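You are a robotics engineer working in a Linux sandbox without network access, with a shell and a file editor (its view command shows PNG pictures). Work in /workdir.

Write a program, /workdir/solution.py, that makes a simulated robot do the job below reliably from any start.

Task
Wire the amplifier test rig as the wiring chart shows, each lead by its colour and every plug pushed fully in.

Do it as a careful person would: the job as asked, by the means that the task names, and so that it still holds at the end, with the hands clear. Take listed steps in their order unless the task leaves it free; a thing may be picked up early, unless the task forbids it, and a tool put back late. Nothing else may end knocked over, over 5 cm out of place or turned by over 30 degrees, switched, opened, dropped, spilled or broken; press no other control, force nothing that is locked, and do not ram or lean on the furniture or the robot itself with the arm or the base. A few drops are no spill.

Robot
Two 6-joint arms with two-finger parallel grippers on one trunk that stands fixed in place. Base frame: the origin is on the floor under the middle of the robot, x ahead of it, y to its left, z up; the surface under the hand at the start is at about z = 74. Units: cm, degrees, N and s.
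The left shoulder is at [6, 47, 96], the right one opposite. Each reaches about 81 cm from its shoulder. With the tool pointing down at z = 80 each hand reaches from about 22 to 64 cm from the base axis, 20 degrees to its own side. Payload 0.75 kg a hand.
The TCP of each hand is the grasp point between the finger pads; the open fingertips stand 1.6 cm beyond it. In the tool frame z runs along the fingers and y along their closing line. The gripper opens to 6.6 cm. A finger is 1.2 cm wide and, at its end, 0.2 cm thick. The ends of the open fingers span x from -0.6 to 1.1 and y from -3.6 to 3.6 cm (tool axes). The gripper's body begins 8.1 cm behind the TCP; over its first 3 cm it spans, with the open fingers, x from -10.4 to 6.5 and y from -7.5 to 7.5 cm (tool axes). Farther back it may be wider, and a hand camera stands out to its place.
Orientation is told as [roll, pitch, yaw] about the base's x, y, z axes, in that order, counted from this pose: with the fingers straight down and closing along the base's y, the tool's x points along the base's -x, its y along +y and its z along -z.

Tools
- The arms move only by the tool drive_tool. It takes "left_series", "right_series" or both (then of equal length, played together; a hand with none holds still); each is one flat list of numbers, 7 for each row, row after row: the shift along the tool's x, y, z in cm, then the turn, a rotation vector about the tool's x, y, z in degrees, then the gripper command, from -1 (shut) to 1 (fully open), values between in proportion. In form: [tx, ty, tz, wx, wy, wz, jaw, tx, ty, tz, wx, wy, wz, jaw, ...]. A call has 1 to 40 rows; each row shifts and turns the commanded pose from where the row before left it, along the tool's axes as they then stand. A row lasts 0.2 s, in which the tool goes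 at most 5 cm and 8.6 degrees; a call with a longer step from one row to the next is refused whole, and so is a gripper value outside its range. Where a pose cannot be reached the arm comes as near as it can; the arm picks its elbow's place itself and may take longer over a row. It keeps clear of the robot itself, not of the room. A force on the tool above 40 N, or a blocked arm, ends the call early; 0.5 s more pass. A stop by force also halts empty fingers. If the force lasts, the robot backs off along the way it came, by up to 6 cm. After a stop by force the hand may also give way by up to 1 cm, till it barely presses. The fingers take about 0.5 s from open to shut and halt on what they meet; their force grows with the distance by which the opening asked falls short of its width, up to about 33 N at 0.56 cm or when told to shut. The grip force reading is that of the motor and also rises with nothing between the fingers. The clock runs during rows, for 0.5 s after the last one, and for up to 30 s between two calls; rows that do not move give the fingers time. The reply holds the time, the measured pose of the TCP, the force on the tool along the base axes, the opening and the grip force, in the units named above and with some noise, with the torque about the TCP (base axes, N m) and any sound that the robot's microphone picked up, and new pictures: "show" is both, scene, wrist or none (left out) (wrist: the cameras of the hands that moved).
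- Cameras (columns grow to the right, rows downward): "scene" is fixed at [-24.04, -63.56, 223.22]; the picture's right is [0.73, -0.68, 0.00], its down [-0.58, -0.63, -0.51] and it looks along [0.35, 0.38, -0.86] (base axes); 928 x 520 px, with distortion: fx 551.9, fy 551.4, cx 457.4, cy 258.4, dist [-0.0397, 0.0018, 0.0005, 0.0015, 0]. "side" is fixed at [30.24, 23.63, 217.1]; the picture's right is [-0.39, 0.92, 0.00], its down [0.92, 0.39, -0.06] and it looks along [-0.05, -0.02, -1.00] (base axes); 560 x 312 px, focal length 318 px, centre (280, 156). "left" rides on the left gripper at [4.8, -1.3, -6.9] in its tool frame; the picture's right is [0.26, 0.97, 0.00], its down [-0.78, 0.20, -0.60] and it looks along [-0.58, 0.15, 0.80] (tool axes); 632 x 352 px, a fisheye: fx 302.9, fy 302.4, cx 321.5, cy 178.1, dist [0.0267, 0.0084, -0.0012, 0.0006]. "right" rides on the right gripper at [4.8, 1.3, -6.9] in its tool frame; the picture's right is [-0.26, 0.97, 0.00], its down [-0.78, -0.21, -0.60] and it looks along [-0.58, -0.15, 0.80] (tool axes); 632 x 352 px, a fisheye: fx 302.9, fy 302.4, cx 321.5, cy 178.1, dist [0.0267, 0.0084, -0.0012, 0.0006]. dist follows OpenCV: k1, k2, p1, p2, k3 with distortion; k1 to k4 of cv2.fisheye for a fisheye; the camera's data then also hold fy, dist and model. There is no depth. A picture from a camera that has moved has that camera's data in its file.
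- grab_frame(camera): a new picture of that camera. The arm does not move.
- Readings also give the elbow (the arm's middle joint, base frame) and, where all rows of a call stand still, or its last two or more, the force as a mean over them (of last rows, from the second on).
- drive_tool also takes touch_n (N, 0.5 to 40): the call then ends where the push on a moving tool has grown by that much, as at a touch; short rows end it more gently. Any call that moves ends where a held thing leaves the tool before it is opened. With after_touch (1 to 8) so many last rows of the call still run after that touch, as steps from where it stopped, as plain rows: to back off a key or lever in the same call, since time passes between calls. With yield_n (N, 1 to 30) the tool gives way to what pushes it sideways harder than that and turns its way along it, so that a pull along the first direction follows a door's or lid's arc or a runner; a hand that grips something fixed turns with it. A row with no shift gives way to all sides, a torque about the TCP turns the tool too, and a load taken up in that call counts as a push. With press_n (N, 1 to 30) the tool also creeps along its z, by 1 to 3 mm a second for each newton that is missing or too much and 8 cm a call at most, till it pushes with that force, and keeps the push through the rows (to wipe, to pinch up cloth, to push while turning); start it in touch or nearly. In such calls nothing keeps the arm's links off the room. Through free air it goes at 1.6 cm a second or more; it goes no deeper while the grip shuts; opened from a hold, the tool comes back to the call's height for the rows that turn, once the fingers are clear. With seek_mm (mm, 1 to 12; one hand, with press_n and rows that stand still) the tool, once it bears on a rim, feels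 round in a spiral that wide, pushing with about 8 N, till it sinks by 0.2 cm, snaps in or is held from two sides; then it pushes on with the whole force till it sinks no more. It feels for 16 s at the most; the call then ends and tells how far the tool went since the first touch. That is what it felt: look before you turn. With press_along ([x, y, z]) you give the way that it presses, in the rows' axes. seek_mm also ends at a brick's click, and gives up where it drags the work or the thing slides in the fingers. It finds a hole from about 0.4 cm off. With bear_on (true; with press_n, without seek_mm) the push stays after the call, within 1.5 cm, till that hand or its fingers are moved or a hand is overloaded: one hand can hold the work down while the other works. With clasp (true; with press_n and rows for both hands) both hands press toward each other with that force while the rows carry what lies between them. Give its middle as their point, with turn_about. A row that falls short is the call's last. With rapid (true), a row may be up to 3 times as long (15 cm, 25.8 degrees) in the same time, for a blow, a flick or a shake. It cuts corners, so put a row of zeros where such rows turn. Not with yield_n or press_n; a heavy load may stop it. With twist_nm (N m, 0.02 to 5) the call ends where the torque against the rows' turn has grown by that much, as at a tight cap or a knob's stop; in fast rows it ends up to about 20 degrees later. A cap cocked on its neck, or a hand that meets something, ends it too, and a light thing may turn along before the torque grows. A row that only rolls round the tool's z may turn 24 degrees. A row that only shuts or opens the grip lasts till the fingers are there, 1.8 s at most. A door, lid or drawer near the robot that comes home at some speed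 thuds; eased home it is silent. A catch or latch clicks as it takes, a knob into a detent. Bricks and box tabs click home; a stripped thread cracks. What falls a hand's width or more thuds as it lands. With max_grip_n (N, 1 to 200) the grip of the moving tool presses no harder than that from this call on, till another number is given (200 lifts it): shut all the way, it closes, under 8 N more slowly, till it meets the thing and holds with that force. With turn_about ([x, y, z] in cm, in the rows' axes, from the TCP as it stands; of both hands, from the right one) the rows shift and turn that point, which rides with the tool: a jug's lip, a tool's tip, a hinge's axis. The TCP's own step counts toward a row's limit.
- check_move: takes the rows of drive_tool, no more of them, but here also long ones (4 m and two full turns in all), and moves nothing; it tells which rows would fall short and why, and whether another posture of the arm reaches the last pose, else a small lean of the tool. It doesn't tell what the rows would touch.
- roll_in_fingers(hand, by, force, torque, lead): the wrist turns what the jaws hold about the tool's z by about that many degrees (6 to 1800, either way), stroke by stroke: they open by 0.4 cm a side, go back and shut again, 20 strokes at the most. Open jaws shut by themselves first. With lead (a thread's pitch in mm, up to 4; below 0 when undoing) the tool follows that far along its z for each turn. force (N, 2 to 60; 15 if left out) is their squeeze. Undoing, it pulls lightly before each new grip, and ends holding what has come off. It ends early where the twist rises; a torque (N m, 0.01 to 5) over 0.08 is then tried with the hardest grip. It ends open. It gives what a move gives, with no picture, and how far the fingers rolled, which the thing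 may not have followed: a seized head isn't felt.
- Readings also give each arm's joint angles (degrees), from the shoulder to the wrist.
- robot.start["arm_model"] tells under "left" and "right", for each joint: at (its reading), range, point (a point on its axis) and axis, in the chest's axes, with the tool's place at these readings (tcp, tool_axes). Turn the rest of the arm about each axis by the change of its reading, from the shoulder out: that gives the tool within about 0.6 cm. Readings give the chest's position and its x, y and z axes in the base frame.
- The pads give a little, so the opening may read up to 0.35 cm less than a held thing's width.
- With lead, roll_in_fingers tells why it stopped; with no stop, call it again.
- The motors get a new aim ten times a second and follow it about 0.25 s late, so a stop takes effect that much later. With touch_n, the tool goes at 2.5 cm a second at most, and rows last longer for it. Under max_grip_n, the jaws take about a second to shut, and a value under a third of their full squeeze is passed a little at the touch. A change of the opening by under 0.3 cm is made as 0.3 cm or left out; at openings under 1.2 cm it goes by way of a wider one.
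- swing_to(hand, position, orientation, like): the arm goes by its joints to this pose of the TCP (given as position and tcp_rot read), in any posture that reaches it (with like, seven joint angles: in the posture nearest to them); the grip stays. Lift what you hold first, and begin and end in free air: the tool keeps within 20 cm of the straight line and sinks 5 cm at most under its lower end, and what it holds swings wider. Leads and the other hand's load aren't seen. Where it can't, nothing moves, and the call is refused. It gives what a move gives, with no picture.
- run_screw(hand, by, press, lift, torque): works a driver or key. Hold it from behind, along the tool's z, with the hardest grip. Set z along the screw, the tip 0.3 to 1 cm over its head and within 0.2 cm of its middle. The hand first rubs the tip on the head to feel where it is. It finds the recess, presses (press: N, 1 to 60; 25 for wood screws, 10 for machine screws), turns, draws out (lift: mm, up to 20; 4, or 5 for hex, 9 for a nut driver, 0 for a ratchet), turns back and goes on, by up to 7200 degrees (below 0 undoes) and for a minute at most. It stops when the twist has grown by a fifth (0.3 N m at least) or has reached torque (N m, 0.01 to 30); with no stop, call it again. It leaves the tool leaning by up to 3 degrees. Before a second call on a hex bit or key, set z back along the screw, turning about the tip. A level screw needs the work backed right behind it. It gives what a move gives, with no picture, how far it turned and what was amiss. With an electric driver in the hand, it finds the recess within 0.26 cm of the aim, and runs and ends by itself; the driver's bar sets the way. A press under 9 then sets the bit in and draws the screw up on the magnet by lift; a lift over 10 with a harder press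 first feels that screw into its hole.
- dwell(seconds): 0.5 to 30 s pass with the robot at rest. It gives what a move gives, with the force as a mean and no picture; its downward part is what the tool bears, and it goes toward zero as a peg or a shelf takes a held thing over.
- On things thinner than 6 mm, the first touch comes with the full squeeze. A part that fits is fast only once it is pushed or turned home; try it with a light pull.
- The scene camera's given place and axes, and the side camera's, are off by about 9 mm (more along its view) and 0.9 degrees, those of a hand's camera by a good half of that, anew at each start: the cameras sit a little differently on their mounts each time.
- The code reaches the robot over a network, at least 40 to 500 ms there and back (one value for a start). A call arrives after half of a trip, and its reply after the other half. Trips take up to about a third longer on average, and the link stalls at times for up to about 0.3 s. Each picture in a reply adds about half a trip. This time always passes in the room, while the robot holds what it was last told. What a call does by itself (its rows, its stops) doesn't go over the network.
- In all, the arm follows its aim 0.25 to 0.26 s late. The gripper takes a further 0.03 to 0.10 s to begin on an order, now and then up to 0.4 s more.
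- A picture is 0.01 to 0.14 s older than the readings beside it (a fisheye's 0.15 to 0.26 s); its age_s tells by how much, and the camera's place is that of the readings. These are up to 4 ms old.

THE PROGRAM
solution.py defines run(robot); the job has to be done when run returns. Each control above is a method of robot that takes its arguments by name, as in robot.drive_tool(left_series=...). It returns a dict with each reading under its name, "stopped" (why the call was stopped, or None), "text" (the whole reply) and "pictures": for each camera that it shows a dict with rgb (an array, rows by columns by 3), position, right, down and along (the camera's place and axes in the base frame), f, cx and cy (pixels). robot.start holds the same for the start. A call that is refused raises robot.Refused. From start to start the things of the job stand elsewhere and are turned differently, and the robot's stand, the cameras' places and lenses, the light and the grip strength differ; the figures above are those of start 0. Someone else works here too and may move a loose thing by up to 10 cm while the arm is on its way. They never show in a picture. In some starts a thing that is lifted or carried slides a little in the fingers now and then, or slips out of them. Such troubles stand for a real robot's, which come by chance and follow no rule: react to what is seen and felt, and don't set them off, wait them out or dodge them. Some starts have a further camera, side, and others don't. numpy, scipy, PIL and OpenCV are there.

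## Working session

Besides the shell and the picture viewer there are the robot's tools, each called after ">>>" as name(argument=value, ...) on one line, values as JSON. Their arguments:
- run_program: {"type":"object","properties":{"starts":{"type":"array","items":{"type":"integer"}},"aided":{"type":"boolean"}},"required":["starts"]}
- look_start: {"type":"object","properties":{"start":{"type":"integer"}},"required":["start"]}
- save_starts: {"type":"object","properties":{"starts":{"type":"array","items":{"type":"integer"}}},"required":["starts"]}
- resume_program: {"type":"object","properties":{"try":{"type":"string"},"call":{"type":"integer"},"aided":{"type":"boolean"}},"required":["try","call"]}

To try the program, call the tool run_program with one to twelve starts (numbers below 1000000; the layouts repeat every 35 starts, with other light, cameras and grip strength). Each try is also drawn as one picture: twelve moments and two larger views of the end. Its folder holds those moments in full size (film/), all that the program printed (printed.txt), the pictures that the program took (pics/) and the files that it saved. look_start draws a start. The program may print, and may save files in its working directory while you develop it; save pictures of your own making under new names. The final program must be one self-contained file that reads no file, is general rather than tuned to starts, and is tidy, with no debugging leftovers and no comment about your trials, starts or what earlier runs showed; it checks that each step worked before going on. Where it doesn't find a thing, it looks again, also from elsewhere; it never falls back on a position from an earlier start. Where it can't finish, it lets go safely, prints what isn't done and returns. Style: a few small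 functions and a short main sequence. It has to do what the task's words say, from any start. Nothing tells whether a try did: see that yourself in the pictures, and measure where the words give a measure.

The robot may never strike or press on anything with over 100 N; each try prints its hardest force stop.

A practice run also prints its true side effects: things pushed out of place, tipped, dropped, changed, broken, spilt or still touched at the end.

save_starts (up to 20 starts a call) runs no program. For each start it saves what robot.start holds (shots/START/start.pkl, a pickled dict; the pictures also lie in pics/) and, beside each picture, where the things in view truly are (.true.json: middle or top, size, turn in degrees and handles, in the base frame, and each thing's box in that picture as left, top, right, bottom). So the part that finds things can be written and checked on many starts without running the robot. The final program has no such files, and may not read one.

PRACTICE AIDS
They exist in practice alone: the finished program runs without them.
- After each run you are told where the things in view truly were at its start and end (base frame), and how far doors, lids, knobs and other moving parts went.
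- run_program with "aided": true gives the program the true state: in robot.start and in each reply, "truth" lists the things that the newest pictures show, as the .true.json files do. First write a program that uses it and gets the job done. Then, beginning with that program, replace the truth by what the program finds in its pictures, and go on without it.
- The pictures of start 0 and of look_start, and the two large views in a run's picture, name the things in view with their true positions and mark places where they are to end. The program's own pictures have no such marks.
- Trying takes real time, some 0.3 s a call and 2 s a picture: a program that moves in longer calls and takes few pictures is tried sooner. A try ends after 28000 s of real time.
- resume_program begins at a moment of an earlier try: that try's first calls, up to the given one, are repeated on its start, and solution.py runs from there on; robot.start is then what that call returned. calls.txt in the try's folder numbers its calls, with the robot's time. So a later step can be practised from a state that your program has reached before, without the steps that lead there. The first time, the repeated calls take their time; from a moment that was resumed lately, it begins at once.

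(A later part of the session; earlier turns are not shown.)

```bash
cd /workdir && cat src/50_rig.py src/60_leads.py src/90_main.py
```

```text
# ---------------------------------------------------------------- finding the rig

OFFSET_SPREAD = np.radians([.9, .4, .4, 2, 1.5, 1.5])
# Place before the rig and roll, pitch and yaw of the left hand; the right hand mirrors them.
SURVEY = [((-11, 22, 23), 0, -15, 0), ((-10, 26, 19), 0, -10, 35), ((-11, 21, 18), 0, -10, -45),
          ((-15, 17, 12), -15, -25, 0), ((-15, 45, 16), 0, -15, -60), ((-9, 32, 13), 10, -20, 0)]


class Bench:
    """The two arms, the rig's pose and the colour that sits in each socket."""

    def __init__(self, robot):
        self.arms = left, right = Arm(robot, 'left'), Arm(robot, 'right')
        left.other, right.other = right, left
        self.rig, self.home, self.plugged, self.seated = pose((49, 0, TABLE)), None, {}, set()


def mirrored(arm, position, roll=0, pitch=0, yaw=0):
    return hand(np.multiply(position, (1, arm.sign, 1)), roll * arm.sign, pitch, yaw * arm.sign)


def find_mounts(arms):
    """Find each camera's true place on its hand from the outline of the open fingers."""
    fits = {arm: [] for arm in arms}
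    for spot in ((27, 42, 98), (24, 30, 92), (27, 55, 94), (22, 36, 88)):
        move({arm: mirrored(arm, spot, pitch=5) for arm in arms}, look=True)
        for arm in arms:
            camera = pose(arm.picture['position'])
            camera[:3, :3] = np.transpose([arm.picture[axis] for axis in ('right', 'down', 'along')])
            fits[arm].append(fit_model(View(arm.picture, arm.opening), finger_edges(arm.opening),
                                       inv(camera) @ arm.tool, (1.8, 1.8, 1.8), (.7, .7, .7, .4, .4, .4)))
            arm.mount = inv(max(fits[arm], key=share).to_camera)
            note('mount', arm.side, share(fits[arm][-1]), arm.mount[:3, 3])
        if all(max(map(share, fits[arm])) > .62 for arm in arms):
            return


def fit_rig(view, guess, span, spread):
    yaws = np.linspace(-6, 6, 5) if span[1] > 5 else (0,)
    fit = fit_model(view, RIG_EDGES, inv(view.camera) @ guess, span, spread, yaws)
    note('rigfit', span, fit.score, share(fit), difference(view.camera @ fit.to_camera, guess) * DEG)
    return fit if share(fit) > (.2 if span[1] > 2 else .12) and fit.score > 25 else None


def calibrate(bench, sightings):
    """Find the joint offsets and the rig's pose that explain all sightings (arm, joints, fit)."""
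    slack = np.diag(np.repeat([.07, np.radians(.15)], 3) ** 2)
    weights = [inv(np.linalg.cholesky(inv(fit.certainty + 1e-2 * np.eye(6)) + slack)) for *_, fit in sightings]

    def misfit(x):
        bench.rig, terms = pose(x[:3], yaw=x[3]), [[(x[2] - TABLE) / .03]]
        for arm, offsets in zip(bench.arms, x[4:].reshape(2, 6)):
            arm.offsets = offsets * OFFSET_SPREAD
        for weight, (arm, joints, fit) in zip(weights, sightings):
            seen = arm.forward(joints + arm.offsets)[0] @ arm.mount @ fit.to_camera
            terms.append(weight @ difference(inv(seen) @ bench.rig @ fit.pivot, fit.pivot))
        return np.concatenate(terms + [x[4:]])

    guess = np.r_[bench.rig[:3, 3], heading(bench.rig), *(arm.offsets / OFFSET_SPREAD for arm in bench.arms)]
    misfit(least_squares(misfit, guess, loss='soft_l1', f_scale=2, ftol=1e-5, max_nfev=30).x)
    note('calib', bench.rig[:3, 3], heading(bench.rig), *(np.degrees(a.offsets) for a in bench.arms), 'cost', norm(misfit(np.r_[bench.rig[:3, 3], heading(bench.rig), *(arm.offsets / OFFSET_SPREAD for arm in bench.arms)])) ** 2)


def survey(bench):
    """Look at the rig from several sides, which also shows each arm's joint offsets."""
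    find_mounts(bench.arms)
    sightings = []
    for tried, (spot, *angles) in enumerate(SURVEY * 2, 1):
        spot = spot if sightings else (*spot[:2], 23)
        move({arm: bench.rig @ mirrored(arm, spot, *angles) for arm in bench.arms}, look=True)
        for arm in bench.arms:
            known = sum(seer is arm for seer, *_ in sightings)
            fit = (known and fit_rig(arm.view(), bench.rig, (2.5, 2.5, 1), (2, 2, 2, 4, 4, 4))
                   or fit_rig(arm.view(), bench.rig, (10, 16, 2), (8, 8, 3, 4, 4, 6)))
            if fit:
                sightings.append((arm, arm.joints, fit))
                calibrate(bench, sightings)
        if tried >= len(SURVEY) and all(sum(seer is arm for seer, *_ in sightings) > 3 for arm in bench.arms):
            bench.home = bench.rig
            return
    raise Unfinished('the rig was not found')


def sight_rig(bench, arm, span=1.5):
    """The rig's pose as this arm's newest picture shows it, or None."""
    view = arm.view()
    fit = fit_rig(view, bench.rig, (span, span, 0), (span, span, .2, .25, .25, span))
    if fit:
        bench.rig = level(view.camera @ fit.to_camera @ fit.pivot, 0) @ pose(-fit.pivot[:3, 3] * (1, 1, 0))
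        bench.rig[2, 3] = TABLE
        return view.camera @ fit.to_camera


def locate_rig(bench, arm):
    """Look at the rig from well above, from further places if need be."""
    for spot in ((-7, 22, 19), (-10, 28, 23), (-4, 16, 23)):
        goal = bench.rig @ mirrored(arm, spot, pitch=-10)
        move({arm: shifted(arm.tool, z=max(0, TABLE + 13 - arm.tool[2, 3]))})
        move({arm: goal}, look=True)
        if sight_rig(bench, arm, 3) is not None or sight_rig(bench, arm, 12) is not None:
            return
    raise Unfinished('the rig is lost from sight')


def park(*arms):
    move({arm: mirrored(arm, (28, 52, 96), pitch=10) for arm in arms})


# ---------------------------------------------------------------- moving the rig

def finger_at(rig, position, pitch, roll):
    """A tool pose at a place in the rig's frame, leaning back and then sideways."""
    return rig @ pose(position, roll=roll) @ hand((0, 0, 0), pitch=pitch)


def draw_near(bench, face):
    """Hook the shut fingers behind the end units and pull the rig's front to x = face."""
    def hooks(rig, x, z):
        return {arm: finger_at(rig, (x, 31 * arm.sign, z), *leans[arm]) for arm in bench.arms}

    for _ in range(4):
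        start, goal = bench.rig, pose((face, bench.rig[1, 3], TABLE))
        if start[0, 3] < face + 1.5 and abs(heading(start)) < 3:
            return
        leans = {arm: least_lean(arm, lambda *lean: [finger_at(start, (13.3, 31 * arm.sign, 7.4), *lean)], (-20, -10))
                 for arm in bench.arms}
        if None in leans.values():
            break
        for arm in bench.arms:
            arm.jaws = 0
        for x, z in ((3, 15), (12, 12), (13.5, 10), (13.5, 7.4)):
            move(hooks(start, x, z))
        move(hooks(start, 12.7, 7.4), speed=.5)
        move(hooks(goal, 12.3, 7.4), push=(-6, 0, 0), speed=1)
        bench.rig = shifted(goal, x=np.mean([arm.tool[0, 3] for arm in bench.arms]) - 12.3 - face)
        for x, z in ((13.5, 7.6), (13, 15)):
            move(hooks(bench.rig, x, z))
        locate_rig(bench, bench.arms[0])
    raise Unfinished('the rig could not be drawn near')




def brace(bench, arm, socket):
    """Set the shut fingers behind the rig, beside the socket or as near to it as the arm reaches."""
    def hook(y, gap, z):
        back = next(back for left, right, _, back, _ in UNITS if right <= y <= left)
        return finger_at(bench.rig, (back + 1.1 + gap, y, z), -12, -30 * arm.sign)

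    spots = [y for left, right, *_ in UNITS for y in np.linspace(right + 1.5, left - 1.5, 6)
             if (y - SOCKETS[socket]) * arm.sign > 8 and -21 < y < 21]
    y = next(y for y in sorted(spots, key=lambda y: y * arm.sign) if arm.reaches(hook(y, 1.5, 5.6)))
    arm.jaws = 0
    move({arm: shifted(arm.tool, x=.8, z=max(0, TABLE + 13 - arm.tool[2, 3]))})
    for gap, aside, z in ((0, 5, 13), (1.3, 1, 8), (1.3, 0, 5.6)):
        move({arm: shifted(hook(y, gap, z), y=aside * arm.sign)})
    move({arm: hook(y, .6, 5.6)}, speed=.5)
    move({arm: hook(y, 0, 5.6)}, push=(-4, 0, 0), speed=.5)
    note('brace', y, placed(inv(bench.rig), arm.tool[:3, 3]))
    return y
# ---------------------------------------------------------------- taking plugs and setting them in

RIM, HALF_IN, HOME = -4.6, -3.45, -2.75
SEARCH = [(27, 58, 97), (38, 58, 97), (19, 58, 97), (27, 38, 95), (33, 72, 95), (22, 70, 92), (43, 46, 93),
          (30, 20, 95), (20, 44, 91)]


def loose(bench, view, plugs):
    """Those of the plugs that lie beside the rig and are not a plugged one seen against the table."""
    eye, kept = view.camera[:3, 3], []
    for plug in plugs:
        middle = placed(plug.pose, (1.35, 0, 0))
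        x, y, _ = placed(inv(bench.rig), middle)
        above = placed(inv(bench.rig), middle + (eye - middle) * (SOCKET_Z - RADIUS) / (eye[2] - middle[2]))
        if not (x > -1 and abs(y) < 38) and all(np.hypot(above[0] + 2, above[1] - SOCKETS[socket]) > 2
                                                 for socket, colour in bench.plugged.items() if colour == plug.colour):
            kept.append(plug)
    return kept


def search(bench, arm, colours):
    """Loose plugs of these colours, seen from one place after another."""
    for spot in SEARCH:
        arm.jaws = 6.6
        goal = shifted(mirrored(arm, spot, pitch=15), y=bench.home[1, 3])
        move({arm: shifted(arm.tool, z=max(0, TABLE + 11 - arm.tool[2, 3]))})
        move({arm: goal}, look=True)
        view = arm.view()
        yield from loose(bench, view, find_plugs(view, colours, goal[:3, 3] + (6, 0, 0), 22))[:2]


def gripping(pitch):
    """The tool's pose in a plug's frame, with the pads on its body and their ends on the table."""
    tip = placed(hand((0, 0, 0), pitch=pitch), (.78, 0, 1.6))
    return hand((.8 - tip[0], 0, -tip[2] - RADIUS), pitch=pitch)


def over(arm, plug, pitch, up=0):
    """The tool's pose for gripping a lying plug, turned a little where the wrist's range ends."""
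    turn = wrapped(heading(plug) - arm.bearing(plug))
    return plug @ pose((1.3, 0, up), yaw=np.clip(turn, -163, 163) - turn) @ pose((-1.3, 0, 0)) @ gripping(pitch)


def look_closely(bench, arm, plug, pitch):
    """The plug's pose from right above it, or None if it is not there."""
    arm.jaws, where = 4.2, plug.pose
    move({arm: over(arm, where, pitch, 6) @ pose((0, 0, -5))})
    for _ in range(3):
        move({arm: over(arm, where, pitch) @ pose((0, 0, -5))}, look=True)
        view = arm.view()
        found = loose(bench, view, find_plugs(view, [plug.colour], placed(where, (1.35, 0, 0)), 6))
        if not found:
            return None
        last, where = where, min((p.pose for p in found), key=lambda T: norm(difference(T, where)))
        note('close', plug.colour, where[:3, 3], heading(where), 'moved', difference(where, last) * DEG, truth(where))
        if norm(difference(where, last) * (1, 1, 1, 0, 0, 5)) < 1.5:
            return where


def take(arm, plug, pitch):
    """Grip the plug and lift it; gives the tool's pose in the plug's frame, or None."""
    arm.jaws = 2.4
    for up in (2.2, 1.3, .7):
        move({arm: over(arm, plug, pitch, up)}, speed=2 if up > 2 else .5)
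    move({arm: over(arm, plug, pitch)}, push=(0, 0, -3), speed=.5)
    set_jaws(arm, 0)
    tool, tip = arm.tool, placed(arm.tool, (.78, 0, 1.6))
    held = pose((*placed(tool, (.3, 0, 1.2))[:2], min(tip[2], TABLE + .1) + RADIUS), yaw=heading(tool @ pose(yaw=90)) - 90)
    held = held @ pose((placed(inv(held), plug[:3, 3])[0], 0, 0))
    note('take', arm.opening, 'tip z', tip[2], 'held-plug', difference(held, plug) * DEG, truth(held))
    if not holds(arm):
        set_jaws(arm, 2.4)
    move({arm: shifted(tool, z=3)}, speed=1.5)
    note('lifted', arm.opening, truth(arm.tool @ inv(tool) @ held))
    return inv(held) @ tool if holds(arm) else None


def holds(arm):
    return arm.jaws == 0 and .8 < arm.opening < 1.2


def at_socket(rig, socket, x, y=0, z=0, roll=0):
    """A plug's pose before its socket, with its rear shoulder at x."""
    return rig @ pose((x, SOCKETS[socket] + y, SOCKET_Z + z), roll=roll)


def carry(bench, arm, grip, socket, roll):
    """Bring the held plug round the front of the rig to where its socket is in view."""
    x, y, _ = placed(inv(bench.rig), arm.tool[:3, 3])
    turn = wrapped(arm.coordinates(arm.tool)[5])
    for goal, look in ((shifted(arm.tool, z=4), False),
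                       (bench.rig @ hand((min(x, -8), y - 4 * arm.sign, 10), yaw=turn / 2), False),
                       (bench.rig @ hand((-8, SOCKETS[socket] + 4 * arm.sign, 11.5), pitch=-5), False),
                       (at_socket(bench.rig, socket, -8, 0, 5, roll) @ grip, True)):
        if not (move({arm: goal}, speed=3, look=look) and holds(arm)):
            return False
    return True


def set_in(bench, arm, grip, socket, roll):
    """Slide the held plug's pin into the socket until it stays; on the rim, try a little aside."""
    rig = sight_rig(bench, arm)
    for y, z in ((0, 0), (0, .45), (0, -.45), (.4, 0), (-.4, 0)):
        if rig is None:
            return False
        for gap in (3.5, 2.2, 1.2, .6):
            move({arm: at_socket(rig, socket, RIM - gap, y, z, roll) @ grip})
        note('before', truth(arm.tool @ inv(grip)), 'rel', placed(inv(rig), (arm.tool @ inv(grip))[:3, 3]) - (0, SOCKETS[socket], SOCKET_Z))
        move({arm: at_socket(rig, socket, HALF_IN, y, z, roll) @ grip}, push=(9, 0, 0), speed=.5, look=True)
        if not holds(arm):
            return False
        rig = sight_rig(bench, arm)
        depth = None if rig is None else (inv(rig) @ arm.tool @ inv(grip))[0, 3]
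        note('depth', socket, depth, truth(arm.tool @ inv(grip)))
        if depth is not None and depth > HALF_IN - .35:
            return True
    return False


def let_go(arm):
    """Ease off, open a little and draw the fingers back along themselves."""
    move({arm: arm.tool}, push=(0, 0, 0))
    tool = arm.tool
    set_jaws(arm, 2.1)
    move({arm: tool @ pose((0, 0, -3.5))}, speed=1.5)


def put_down(bench, arm, grip):
    """Lay the held plug on the free table in front of the rig's end."""
    spot = bench.rig @ pose((-13, placed(inv(bench.rig), arm.tool[:3, 3])[1] + 5 * arm.sign, RADIUS))
    move({arm: shifted(arm.tool, x=-3)})
    for up in (5, 1.2, .2):
        move({arm: shifted(spot, z=up) @ grip})
    let_go(arm)


def plug_in(bench, arm, colours):
    """Take one loose plug of these colours and set it into its lead's nearest free socket."""
    for plug in search(bench, arm, colours):
        socket = next(s for s in CHART[plug.colour] if s not in bench.plugged)
        lean = least_lean(arm, lambda pitch, roll: [over(arm, plug.pose, pitch)] + [
            at_socket(bench.rig, socket, x, roll=roll) @ gripping(pitch) for x in (HOME, RIM - 4)], (-15, -5, 3))
        note('=====', plug.colour, socket, lean, plug.pose[:3, 3], heading(plug.pose), truth(plug.pose))
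        if lean is None:
            continue
        pitch, roll = lean
        brace(bench, arm.other, socket)
        where = look_closely(bench, arm, plug, pitch)
        grip = None if where is None else take(arm, where, pitch)
        if grip is None:
            continue
        if carry(bench, arm, grip, socket, roll) and set_in(bench, arm, grip, socket, roll):
            let_go(arm)
            bench.plugged[socket] = plug.colour
            arm.jaws = 6.6
            move({arm: finger_at(bench.rig, (-6, SOCKETS[socket] + arm.sign * abs(roll) / 8, 11), max(pitch, -15), roll)}, look=True)
            sight_rig(bench, arm)
            note('after', truth(at_socket(bench.rig, socket, HALF_IN)))
        elif holds(arm):
            put_down(bench, arm, grip)
        return
    raise Unfinished(f'no loose {" or ".join(colours)} plug was found')


def plug_all(bench, arm):
    """Set in both plugs of each lead on this arm's side, one lead after the other."""
    for _ in range(16):
        missing = {colour: sum(s not in bench.plugged for s in sockets) for colour, sockets in CHART.items()
                   if SOCKETS[sockets[0]] * arm.sign > 0}
        colours = [c for c in missing if missing[c] == 1] or [c for c in missing if missing[c]]
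        if not colours:
            return park(arm)
        plug_in(bench, arm, colours)
    raise Unfinished(f'the {" and ".join(colours)} plugs would not go in')


def run(robot):
    bench = Bench(robot)
    try:
        survey(bench)
        draw_near(bench, 36)
        park(*bench.arms)
        for arm in bench.arms:
            plug_all(bench, arm)
    except Unfinished as trouble:
        print('Not done:', trouble)
```

```bash
cd /workdir && cat dev.py exp.py build.py replay.py r1.py show.py z1.py lg.py; ls runs runs/024*
```

```text
# ======================= development harness
import pickle, os, traceback, time as _time
DEG = np.array([1, 1, 1, 57.3, 57.3, 57.3])
np.set_printoptions(precision=2, suppress=True, linewidth=250)
class Rec:
    def __init__(s, robot, replay=None, upto=0, out='.'):
        s.r = robot; s.n = 0; s.old = []; s.f = open(out + '/log.pkl', 'wb'); s.notes = open(out + '/notes.txt', 'w'); s.times = open(out + '/times.txt', 'w'); s.Refused = getattr(robot, 'Refused', ValueError)
        if replay:
            with open(replay + '/log.pkl', 'rb') as f:
                try:
                    while len(s.old) <= upto: s.old.append(pickle.load(f))
                except EOFError: pass
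        s.start = s.last = s.old[0][2] if s.old else robot.start; s.truth = []; s.dump('start', {}, s.start)
    def dump(s, name, kw, res): pickle.dump((name, kw, res), s.f); s.f.flush()
    def __getattr__(s, name):
        def call(**kw):
            s.n += 1
            if s.n < len(s.old):
                res = s.old[s.n][2]; s.old[s.n - 1] = None
                o = s.old[s.n][1]
                if any(k not in o or np.shape(o[k]) != np.shape(kw[k]) or (np.ndim(kw[k]) and np.abs(np.subtract(o[k], kw[k])).max() > .05) for k in kw): note('REPLAY DIFFERS')
            elif s.r is None: raise SystemExit
            else:
                t0 = _time.time(); res = getattr(s.r, name)(**kw)
                print(s.n, round(_time.time() - t0, 1), round(res.get('time', 0) - s.last.get('time', 0), 1), len(res.get('pictures', {})), file=s.times, flush=True)
            s.dump(name, kw, res); s.last = res
            if res.get('pictures'): s.truth = res.get('truth', [])
            if res.get('stopped'): note('STOPPED', res['stopped'][:150])
            ex = [l for l in res.get('text', '').split('\n') if l and not l.startswith(('left_', 'right_', 'chest', 'time', 'stopped', 'left joints', 'right joints', 'every row'))]
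            if ex: note('TEXT', ' | '.join(ex)[:200])
            return res
        return call
def note(*a):
    f = lambda v: f'{v:.2f}' if isinstance(v, (float, np.floating)) else str(v)
    print(REC.n, f"t{REC.last.get('time', 0):.0f}", *map(f, a), file=REC.notes, flush=True)
def truth(T):
    c = placed(T, (1.75, 0, 0)); ts = [t for t in REC.last.get('truth', []) if 'plug' in t['name']]
    if not ts: return ''
    t = min(ts, key=lambda t: norm(t['centre'] - c))
    return f"TRUE d{placed(inv(T), t['centre']) - (1.75, 0, 0)} yaw{wrapped(t['yaw'] + 90 - heading(T)):.0f} tilt{t['tilt']}"
def force(arm): return np.array(REC.last.get(arm.side + '_mean force', REC.last[arm.side + '_ft_force']))
_run = run
def run(robot, out='.'):
    global REC
    REC = Rec(robot, *REPLAY, out=out); t0 = _time.time()
    try: _run(REC)
    except SystemExit: pass
    except Exception: print(traceback.format_exc()[-900:])
    print('calls', REC.n, 'sim', REC.last.get('time'), 'real', round(_time.time() - t0))
def set_in(bench, arm, grip, socket, roll):
    rig = sight_rig(bench, arm)
    if rig is None: note('NO SIGHT'); return False
    rel = lambda rig: placed(inv(rig), (arm.tool @ inv(grip))[:3, 3]) - (0, SOCKETS[socket], SOCKET_Z)
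    for x, speed in ((-7.2, 2), (-6.1, .4), (-5.4, .4), (-4.9, .4)):
        move({arm: at_socket(rig, socket, x, 0, 0, roll) @ grip}, speed=speed)
    note('before', rel(rig))
    b0 = arm.other.tool[:3, 3]
    def step(tag, x, f, y=0, z=0, look=False):
        ok = move({arm: at_socket(rig, socket, x, y, z, roll) @ grip}, push=rig[:3, 0] * f, speed=.4, look=look)
        note('ramp', socket, tag, f, rel(rig), 'F', force(arm), 'brace', arm.other.tool[:3, 3] - b0, force(arm.other))
        return ok
    step('free', -4.0, 0)
    for f in np.arange(3, 34, 2.5):
        if not step('up', rel(rig)[0], f) or rel(rig)[0] > HOME + .9: break
        if f == 13 and rel(rig)[0] < -3.8:
            for y, z in ((.3, 0), (-.3, 0), (0, -.4), (0, .4), (0, 0)):
                step(f'remedy{y},{z}', rel(rig)[0], 10, y, z)
                if rel(rig)[0] > -3.7: break
    move({arm: arm.tool}, push=(0, 0, 0), look=True)
    now = sight_rig(bench, arm)
    if now is not None: note('depth', socket, rel(now), 'rig moved', placed(inv(rig), at_socket(now, socket, 0)[:3, 3]) - (0, SOCKETS[socket], SOCKET_Z), heading(now) - heading(rig), truth(arm.tool @ inv(grip)))
    return holds(arm)
def run(robot):
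    bench = Bench(robot); L, R = bench.arms
    survey(bench); draw_near(bench, 36); park(L, R)
    for arm, colour in ((L, 'yellow'), (R, 'green')):
        for k in range(2):
            try: plug_in(bench, arm, [colour])
            except Unfinished as e: note('UNFINISHED', e); break
        move({arm.other: shifted(arm.other.tool, x=1, z=8)}); park(L, R)
"""build.py [final | FOLDER CALL]"""
import sys,glob,re,os
src=''.join(open(f).read() for f in sorted(glob.glob('/workdir/src/*.py')))
if sys.argv[1:]==['final']:
    src=''.join(l for l in src.splitlines(True) if not l.lstrip().startswith('note('))
else:
    rp=('/workdir/runs/'+sys.argv[1],int(sys.argv[2])) if len(sys.argv)>2 else (None,0)
    if os.environ.get('EXP'): src+='\n\n'+open('/workdir/exp.py').read()
    src+=open('/workdir/dev.py').read()+f'REPLAY = {rp}\n'
open('/workdir/solution.py','w').write(src); compile(src,'solution.py','exec'); print(len(src.splitlines()),'lines')
"""replay.py FOLDER [CALL]: run src offline against a log -> /tmp/rp/notes.txt"""
import sys,glob,os
os.makedirs('/tmp/rp',exist_ok=True)
exec(''.join(open(f).read() for f in sorted(glob.glob('/workdir/src/*.py')))+open('/workdir/dev.py').read())
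REPLAY=('/workdir/runs/'+sys.argv[1],int(sys.argv[2]) if len(sys.argv)>2 else 10**6)
run(None,'/tmp/rp')
import sys,re,glob
for d in sorted(glob.glob(f'runs/{sys.argv[1]}_*')):
    print('##',d); cur=''
    for l in open(d+'/notes.txt'):
        l=l.replace("DC ","DC"); w=l.split()
        if len(w)<3: continue
        if w[2]=='ramp':
            v=re.findall(r'\[([^\]]*)\]',l); x=[float(a) for a in v[0].split()]
            cur+=f" {'' if w[4]=='up' else w[4][:1]+w[4][6:]+'/'}{float(w[5]):.0f}:{x[0]:.2f}"
        elif w[2] in('before','depth','=====','UNFINISHED','STOPPED','NO','after','brace'):
            if cur: print('    ',cur); cur=''
            print(l.strip().replace('np.int64','')[:150])
import sys
from lg import *; from mont import *
run=sys.argv[1]; run=int(run) if run.isdigit() else 'runs/'+run; ks=eval(sys.argv[2]); cols=int(sys.argv[3]) if len(sys.argv)>3 else 3
sides=sys.argv[4].split(',') if len(sys.argv)>4 else ('left','right')
L=log(run); ims=[];lab=[]
for k in ks:
    r=L[k][2]; P=r.get('pictures',{sides[0]:r} if 'rgb' in r else {})
    for c,p in P.items():
        if c in sides: ims.append(p['rgb'][::-1,::-1,::-1].copy()); lab.append(f'{k} {c}')
mont(ims,cols,'v/a.png',lab)
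import sys
from lg import *; from mont import *
run=sys.argv[1]; ks=eval(sys.argv[2]); L=log('runs/'+run); ims=[];lab=[]
side=sys.argv[3] if len(sys.argv)>3 else 'left'
x0,x1,y0,y1=eval(sys.argv[4]) if len(sys.argv)>4 else (230,390,60,200)
for k in ks:
    p=L[k][2]['pictures'][side]['rgb'][::-1,::-1,::-1][y0:y1,x0:x1]
    p=np.clip((p/255.)**.7*255,0,255).astype(np.uint8)
    ims.append(cv2.resize(p,None,fx=3,fy=3,interpolation=cv2.INTER_CUBIC)); lab.append(str(k))
mont(ims,3,'v/a.png',lab)
import pickle, glob, numpy as np, cv2
def log(run):
    d=glob.glob(f'/workdir/runs/{run:03d}_*')[0] if isinstance(run,int) else run
    out=[]
    with open(d+'/log.pkl','rb') as f:
        while True:
            try: out.append(pickle.load(f))
            except EOFError: break
    return out
runs:
003_start0
004_start0
005_start0
006_start0
007_start0
008_start0
009_start0
010_start0
011_start0
012_start0
013_start0
014_start0
015_start0
016_start0
017_start0
018_start0
019_start1
019_start10
019_start14
019_start19
019_start23
019_start33
019_start34
019_start7
020_start0
021_start0
022_start0
023_start7
024_start0
024_start13
024_start20
024_start28
024_start33
024_start34
024_start7
024_start9

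runs/024_start0:
calls.txt
film
film.png
log.pkl
notes.txt
pics
printed.txt
solution.py
times.txt

runs/024_start13:
calls.txt
film
film.png
log.pkl
notes.txt
pics
printed.txt
solution.py
times.txt

runs/024_start20:
calls.txt
film
film.png
log.pkl
notes.txt
pics
printed.txt
solution.py
times.txt

runs/024_start28:
calls.txt
film
film.png
log.pkl
notes.txt
pics
printed.txt
solution.py
times.txt

runs/024_start33:
calls.txt
film
film.png
log.pkl
notes.txt
pics
printed.txt
solution.py
times.txt

runs/024_start34:
calls.txt
film
film.png
log.pkl
notes.txt
pics
printed.txt
solution.py
times.txt

runs/024_start7:
calls.txt
film
film.png
log.pkl
notes.txt
pics
printed.txt
solution.py
times.txt

runs/024_start9:
calls.txt
film
film.png
log.pkl
notes.txt
pics
printed.txt
solution.py
times.txt
```

View /workdir/start0/pics/000_scene.png

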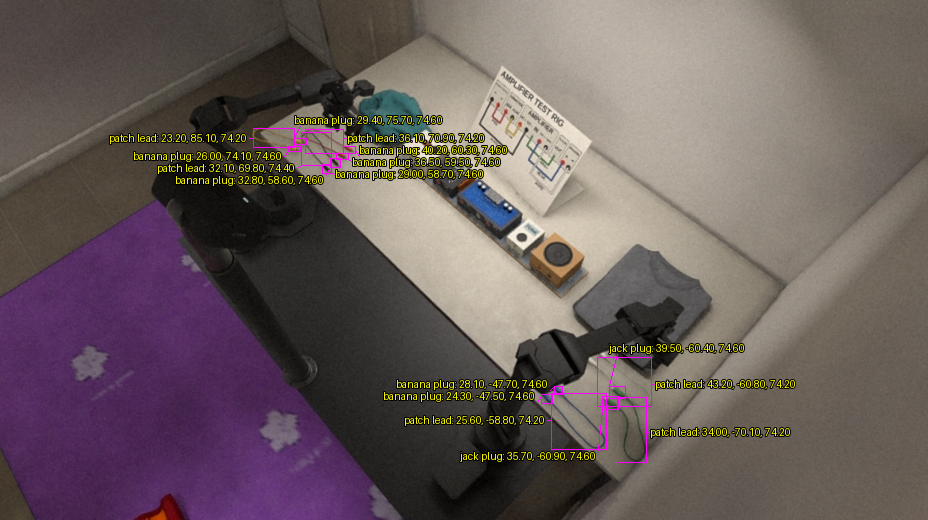

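```bash
cd /workdir && grep -v " move \| rigfit \| calib \| mount \| ramp " runs/024_start7/notes.txt | cut -c1-190 | head -70
```

```text
20 t53 cand yellow [22.8 61.9] -64.16 score 0.97 0.98 0.94 0.00 [0.69 0.72 0.42 0.59 0.39 0.67]
20 t53 cand yellow [19.4  60.24] -64.60 score 0.94 0.96 0.98 0.00 [0.59 0.69 0.35 0.68 0.49 0.64]
20 t53 ===== yellow COM (-15, np.int64(0)) [22.8  61.9  74.55] -64.16 TRUE d[-0.1   0.42  0.05] yaw0 tilt90
26 t62 brace 3.82 [11.46  3.18  5.28]
28 t67 cand yellow [22.73 61.79] -64.10 score 0.93 0.96 0.93 0.12 [0.86 0.72 0.47 0.66 0.36 0.47]
28 t67 cand yellow [19.29 60.15] -64.28 score 0.93 1.00 0.83 0.00 [0.62 0.72 0.77 0.64 0.66 0.41]
28 t67 cand yellow [19.29 60.15] -64.28 score 0.93 1.00 0.83 0.00 [0.62 0.72 0.77 0.64 0.66 0.41]
28 t67 cand yellow [23.66 59.91] 116.27 score 0.85 0.88 1.00 0.00 [0.64 0.68 0.   0.44 0.46 0.01]
28 t67 close yellow [22.73 61.79 74.55] -64.10 moved [-0.07 -0.11  0.    0.    0.    0.06] TRUE d[-0.17  0.53  0.05] yaw0 tilt90
32 t71 TEXT left hand out of reach, approached as far as the arm can: row 1 (row 1: the arm would meet the robot's body; short by 0.4 cm and 0.0 degrees)
33 t73 take 0.00 tip z 75.17 held-plug [ 0.31  0.15  0.1   0.    0.   -0.02] TRUE d[-0.17  0.64 -0.05] yaw1 tilt90
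35 t76 lifted 2.39 TRUE d[-0.3   0.46 -4.  ] yaw2 tilt90
35 t76 ===== yellow COM (-15, np.int64(0)) [19.4  60.24 74.55] -64.60 TRUE d[-0.2   0.37  0.05] yaw1 tilt90
41 t84 brace 3.82 [10.84  3.66  5.28]
43 t86 TEXT left hand out of reach, approached as far as the arm can: row 1 (row 1: the arm would meet the robot's body; short by 0.8 cm and 0.0 degrees)
43 t86 cand yellow [23.06 62.  ] -61.12 score 0.95 0.96 0.98 0.15 [0.69 0.47 0.26 0.51 0.17 0.47]
43 t86 cand yellow [19.35 60.35] -64.00 score 0.92 0.96 0.87 0.00 [0.51 0.65 0.55 0.61 0.57 0.25]
43 t86 close yellow [19.35 60.35 74.55] -64.00 moved [-0.05  0.11  0.    0.    0.    0.6 ] TRUE d[-0.08  0.35  0.05] yaw0 tilt90
44 t87 TEXT left hand out of reach, approached as far as the arm can: row 1 (row 1: the arm would meet the robot's body; short by 1.4 cm and 0.0 degrees)
46 t89 TEXT left hand out of reach, approached as far as the arm can: row 2 (row 2: the arm would meet the robot's body; short by 0.4 cm and 0.0 degrees)
47 t90 TEXT left hand out of reach, approached as far as the arm can: row 1 (row 1: the arm would meet the robot's body; short by 0.5 cm and 1.0 degrees)
48 t92 take 0.00 tip z 82.69 held-plug [ 0.08  0.04  0.1   0.    0.   -0.68] TRUE d[-0.08  0.28 -0.05] yaw1 tilt90
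50 t97 lifted 2.39 TRUE d[  1.95  -3.34 -19.23] yaw1 tilt90
53 t103 TEXT left hand out of reach, approached as far as the arm can: row 3 (row 3: joint 5 at its end (1 is at the shoulder); short by 2.5 cm and 1.0 degrees)
54 t106 cand yellow [23.36 61.96] -62.22 score 0.94 0.98 0.99 0.08 [0.77 0.52 0.02 0.3  0.1  0.67]
54 t106 cand yellow [19.55 60.29] -64.45 score 0.95 0.98 1.00 0.00 [0.74 0.7  0.16 0.39 0.66 0.64]
54 t106 ===== yellow COM (-15, np.int64(0)) [19.55 60.29 74.55] -64.45 TRUE d[-0.22  0.21  0.05] yaw0 tilt90
60 t114 brace 3.82 [10.63  3.85  5.27]
62 t118 cand yellow [23.22 61.82] -62.41 score 0.90 0.95 0.91 0.18 [0.81 0.56 0.27 0.11 0.3  0.52]
62 t118 cand yellow [19.4  60.15] -64.27 score 0.76 0.97 0.80 0.00 [0.58 0.69 0.64 0.64 0.57 0.  ]
62 t118 cand yellow [23.18 61.89] -61.80 score 0.85 0.95 0.93 0.13 [0.77 0.55 0.5  0.25 0.21 0.54]
62 t118 close yellow [19.4  60.15 74.55] -64.27 moved [-0.16 -0.15  0.    0.    0.    0.19] TRUE d[-0.28  0.41  0.05] yaw0 tilt90
66 t123 TEXT left hand out of reach, approached as far as the arm can: row 3 (row 3: the arm would meet the robot's body; short by 0.5 cm and 1.0 degrees)
67 t125 take 0.00 tip z 79.67 held-plug [ 1.42  0.68  0.1   0.    0.   -0.29] TRUE d[-0.28 -1.16 -0.05] yaw1 tilt90
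69 t129 lifted 2.39 TRUE d[ -0.61  -4.42 -14.01] yaw1 tilt90
69 t129 ===== yellow COM (-15, np.int64(0)) [23.36 61.96 74.55] -62.22 TRUE d[-0.25  0.16  0.05] yaw-1 tilt90
75 t138 brace 3.82 [10.67  3.92  5.43]
83 t154 cand yellow [23.51 62.05] -62.84 score 0.95 0.96 0.98 0.10 [0.77 0.56 0.08 0.38 0.11 0.61]
83 t154 ===== yellow COM (-15, np.int64(0)) [23.51 62.05 74.55] -62.84 TRUE d[-0.23 -0.    0.05] yaw-0 tilt90
89 t162 brace 3.82 [10.61  4.02  5.41]
97 t181 cand yellow [19.28 60.42] -64.89 score 0.94 0.99 0.98 0.00 [0.62 0.65 0.38 0.27 0.72 0.56]
97 t181 cand yellow [23.12 62.03] -63.02 score 0.75 0.96 0.92 0.07 [0.78 0.61 0.02 0.21 0.2  0.58]
97 t181 cand yellow [23.03 62.21] -63.17 score 0.71 0.90 0.98 0.05 [0.79 0.6  0.21 0.29 0.14 0.63]
97 t181 ===== yellow COM (-15, np.int64(0)) [19.28 60.42 74.55] -64.89 TRUE d[0.01 0.41 0.05] yaw1 tilt90
103 t189 brace 3.82 [10.66  3.94  5.42]
105 t193 ===== yellow COM (-15, np.int64(0)) [23.03 62.21 74.55] -63.17 TRUE d[0.13 0.37 0.05] yaw0 tilt90
111 t202 brace 3.82 [10.64  4.    5.43]
113 t204 UNFINISHED no loose yellow plug was found
117 t212 cand green [ 24.55 -70.47] 86.90 score 0.92 0.96 0.72 0.00 [0.68 0.47 0.46 0.52 0.08 0.72]
117 t212 cand green [ 20.78 -70.28] 86.90 score 0.91 0.96 0.71 0.00 [0.71 0.63 0.57 0.43 0.09 0.71]
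117 t212 cand green [ 20.78 -70.28] 86.90 score 0.91 0.96 0.71 0.00 [0.71 0.63 0.57 0.43 0.09 0.71]
117 t212 ===== green OUT (-15, np.int64(0)) [ 20.78 -70.28  74.55] 86.90 TRUE d[ 0.26 -0.51  0.05] yaw-1 tilt90
124 t232 brace 0.44 [11.1   4.19  5.95]
126 t236 cand green [ 24.54 -70.31] 85.29 score 0.90 0.98 0.67 0.16 [0.49 0.25 0.26 0.01 0.26 0.39]
126 t236 cand green [ 20.8  -70.14] 85.85 score 0.93 0.99 0.85 0.08 [0.76 0.22 0.75 0.24 0.4  0.45]
126 t236 close green [ 20.8  -70.14  74.55] 85.85 moved [ 0.02  0.14  0.    0.    0.   -1.05] TRUE d[ 0.13 -0.47  0.05] yaw0 tilt90
131 t243 take 1.02 tip z 73.90 held-plug [-0.01  0.   -0.1   0.    0.   -0.29] TRUE d[ 0.14 -0.57  0.15] yaw-1 tilt90
132 t245 lifted 1.02 TRUE d[ 0.18 -0.49  0.11] yaw-0 tilt90
140 t259 before [-4.72 -0.34 -0.08]
149 t268 TEXT heard: snap
153 t273 depth OUT [-2.93  0.14  0.14] rig moved [ 1.23 -0.02 -0.01] 1.09 TRUE d[ 0.75  0.17 -0.15] yaw0 tilt89
157 t278 after TRUE d[1.29 0.31 0.06] yaw-1 tilt90
159 t283 cand green [ 24.95 -44.49] -58.31 score 0.94 0.98 0.97 0.16 [0.44 0.12 0.54 0.17 0.18 0.22]
159 t283 ===== green IN (-5, np.int64(0)) [ 24.95 -44.49  74.55] -58.31 TRUE d[-0.08  0.79  0.05] yaw2 tilt90
166 t300 brace 7.20 [11.73 11.4   6.9 ]
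168 t304 cand green [ 24.79 -44.31] -55.79 score 0.97 0.99 0.94 0.17 [0.71 0.75 0.78 0.4  0.41 0.56]
168 t304 cand green [ 24.79 -44.31] -55.84 score 0.97 0.99 0.97 0.18 [0.7  0.75 0.77 0.39 0.42 0.56]
168 t304 close green [ 24.79 -44.31  74.55] -55.79 moved [-0.16  0.18  0.    0.    0.    2.52] TRUE d[0.2  0.75 0.05] yaw-0 tilt90
173 t311 take 1.02 tip z 73.95 held-plug [-0.02 -0.02 -0.05  0.    0.   -0.25] TRUE d[0.28 0.73 0.1 ] yaw-1 tilt90
174 t312 lifted 1.02 TRUE d[0.28 0.63 0.07] yaw-1 tilt90
```

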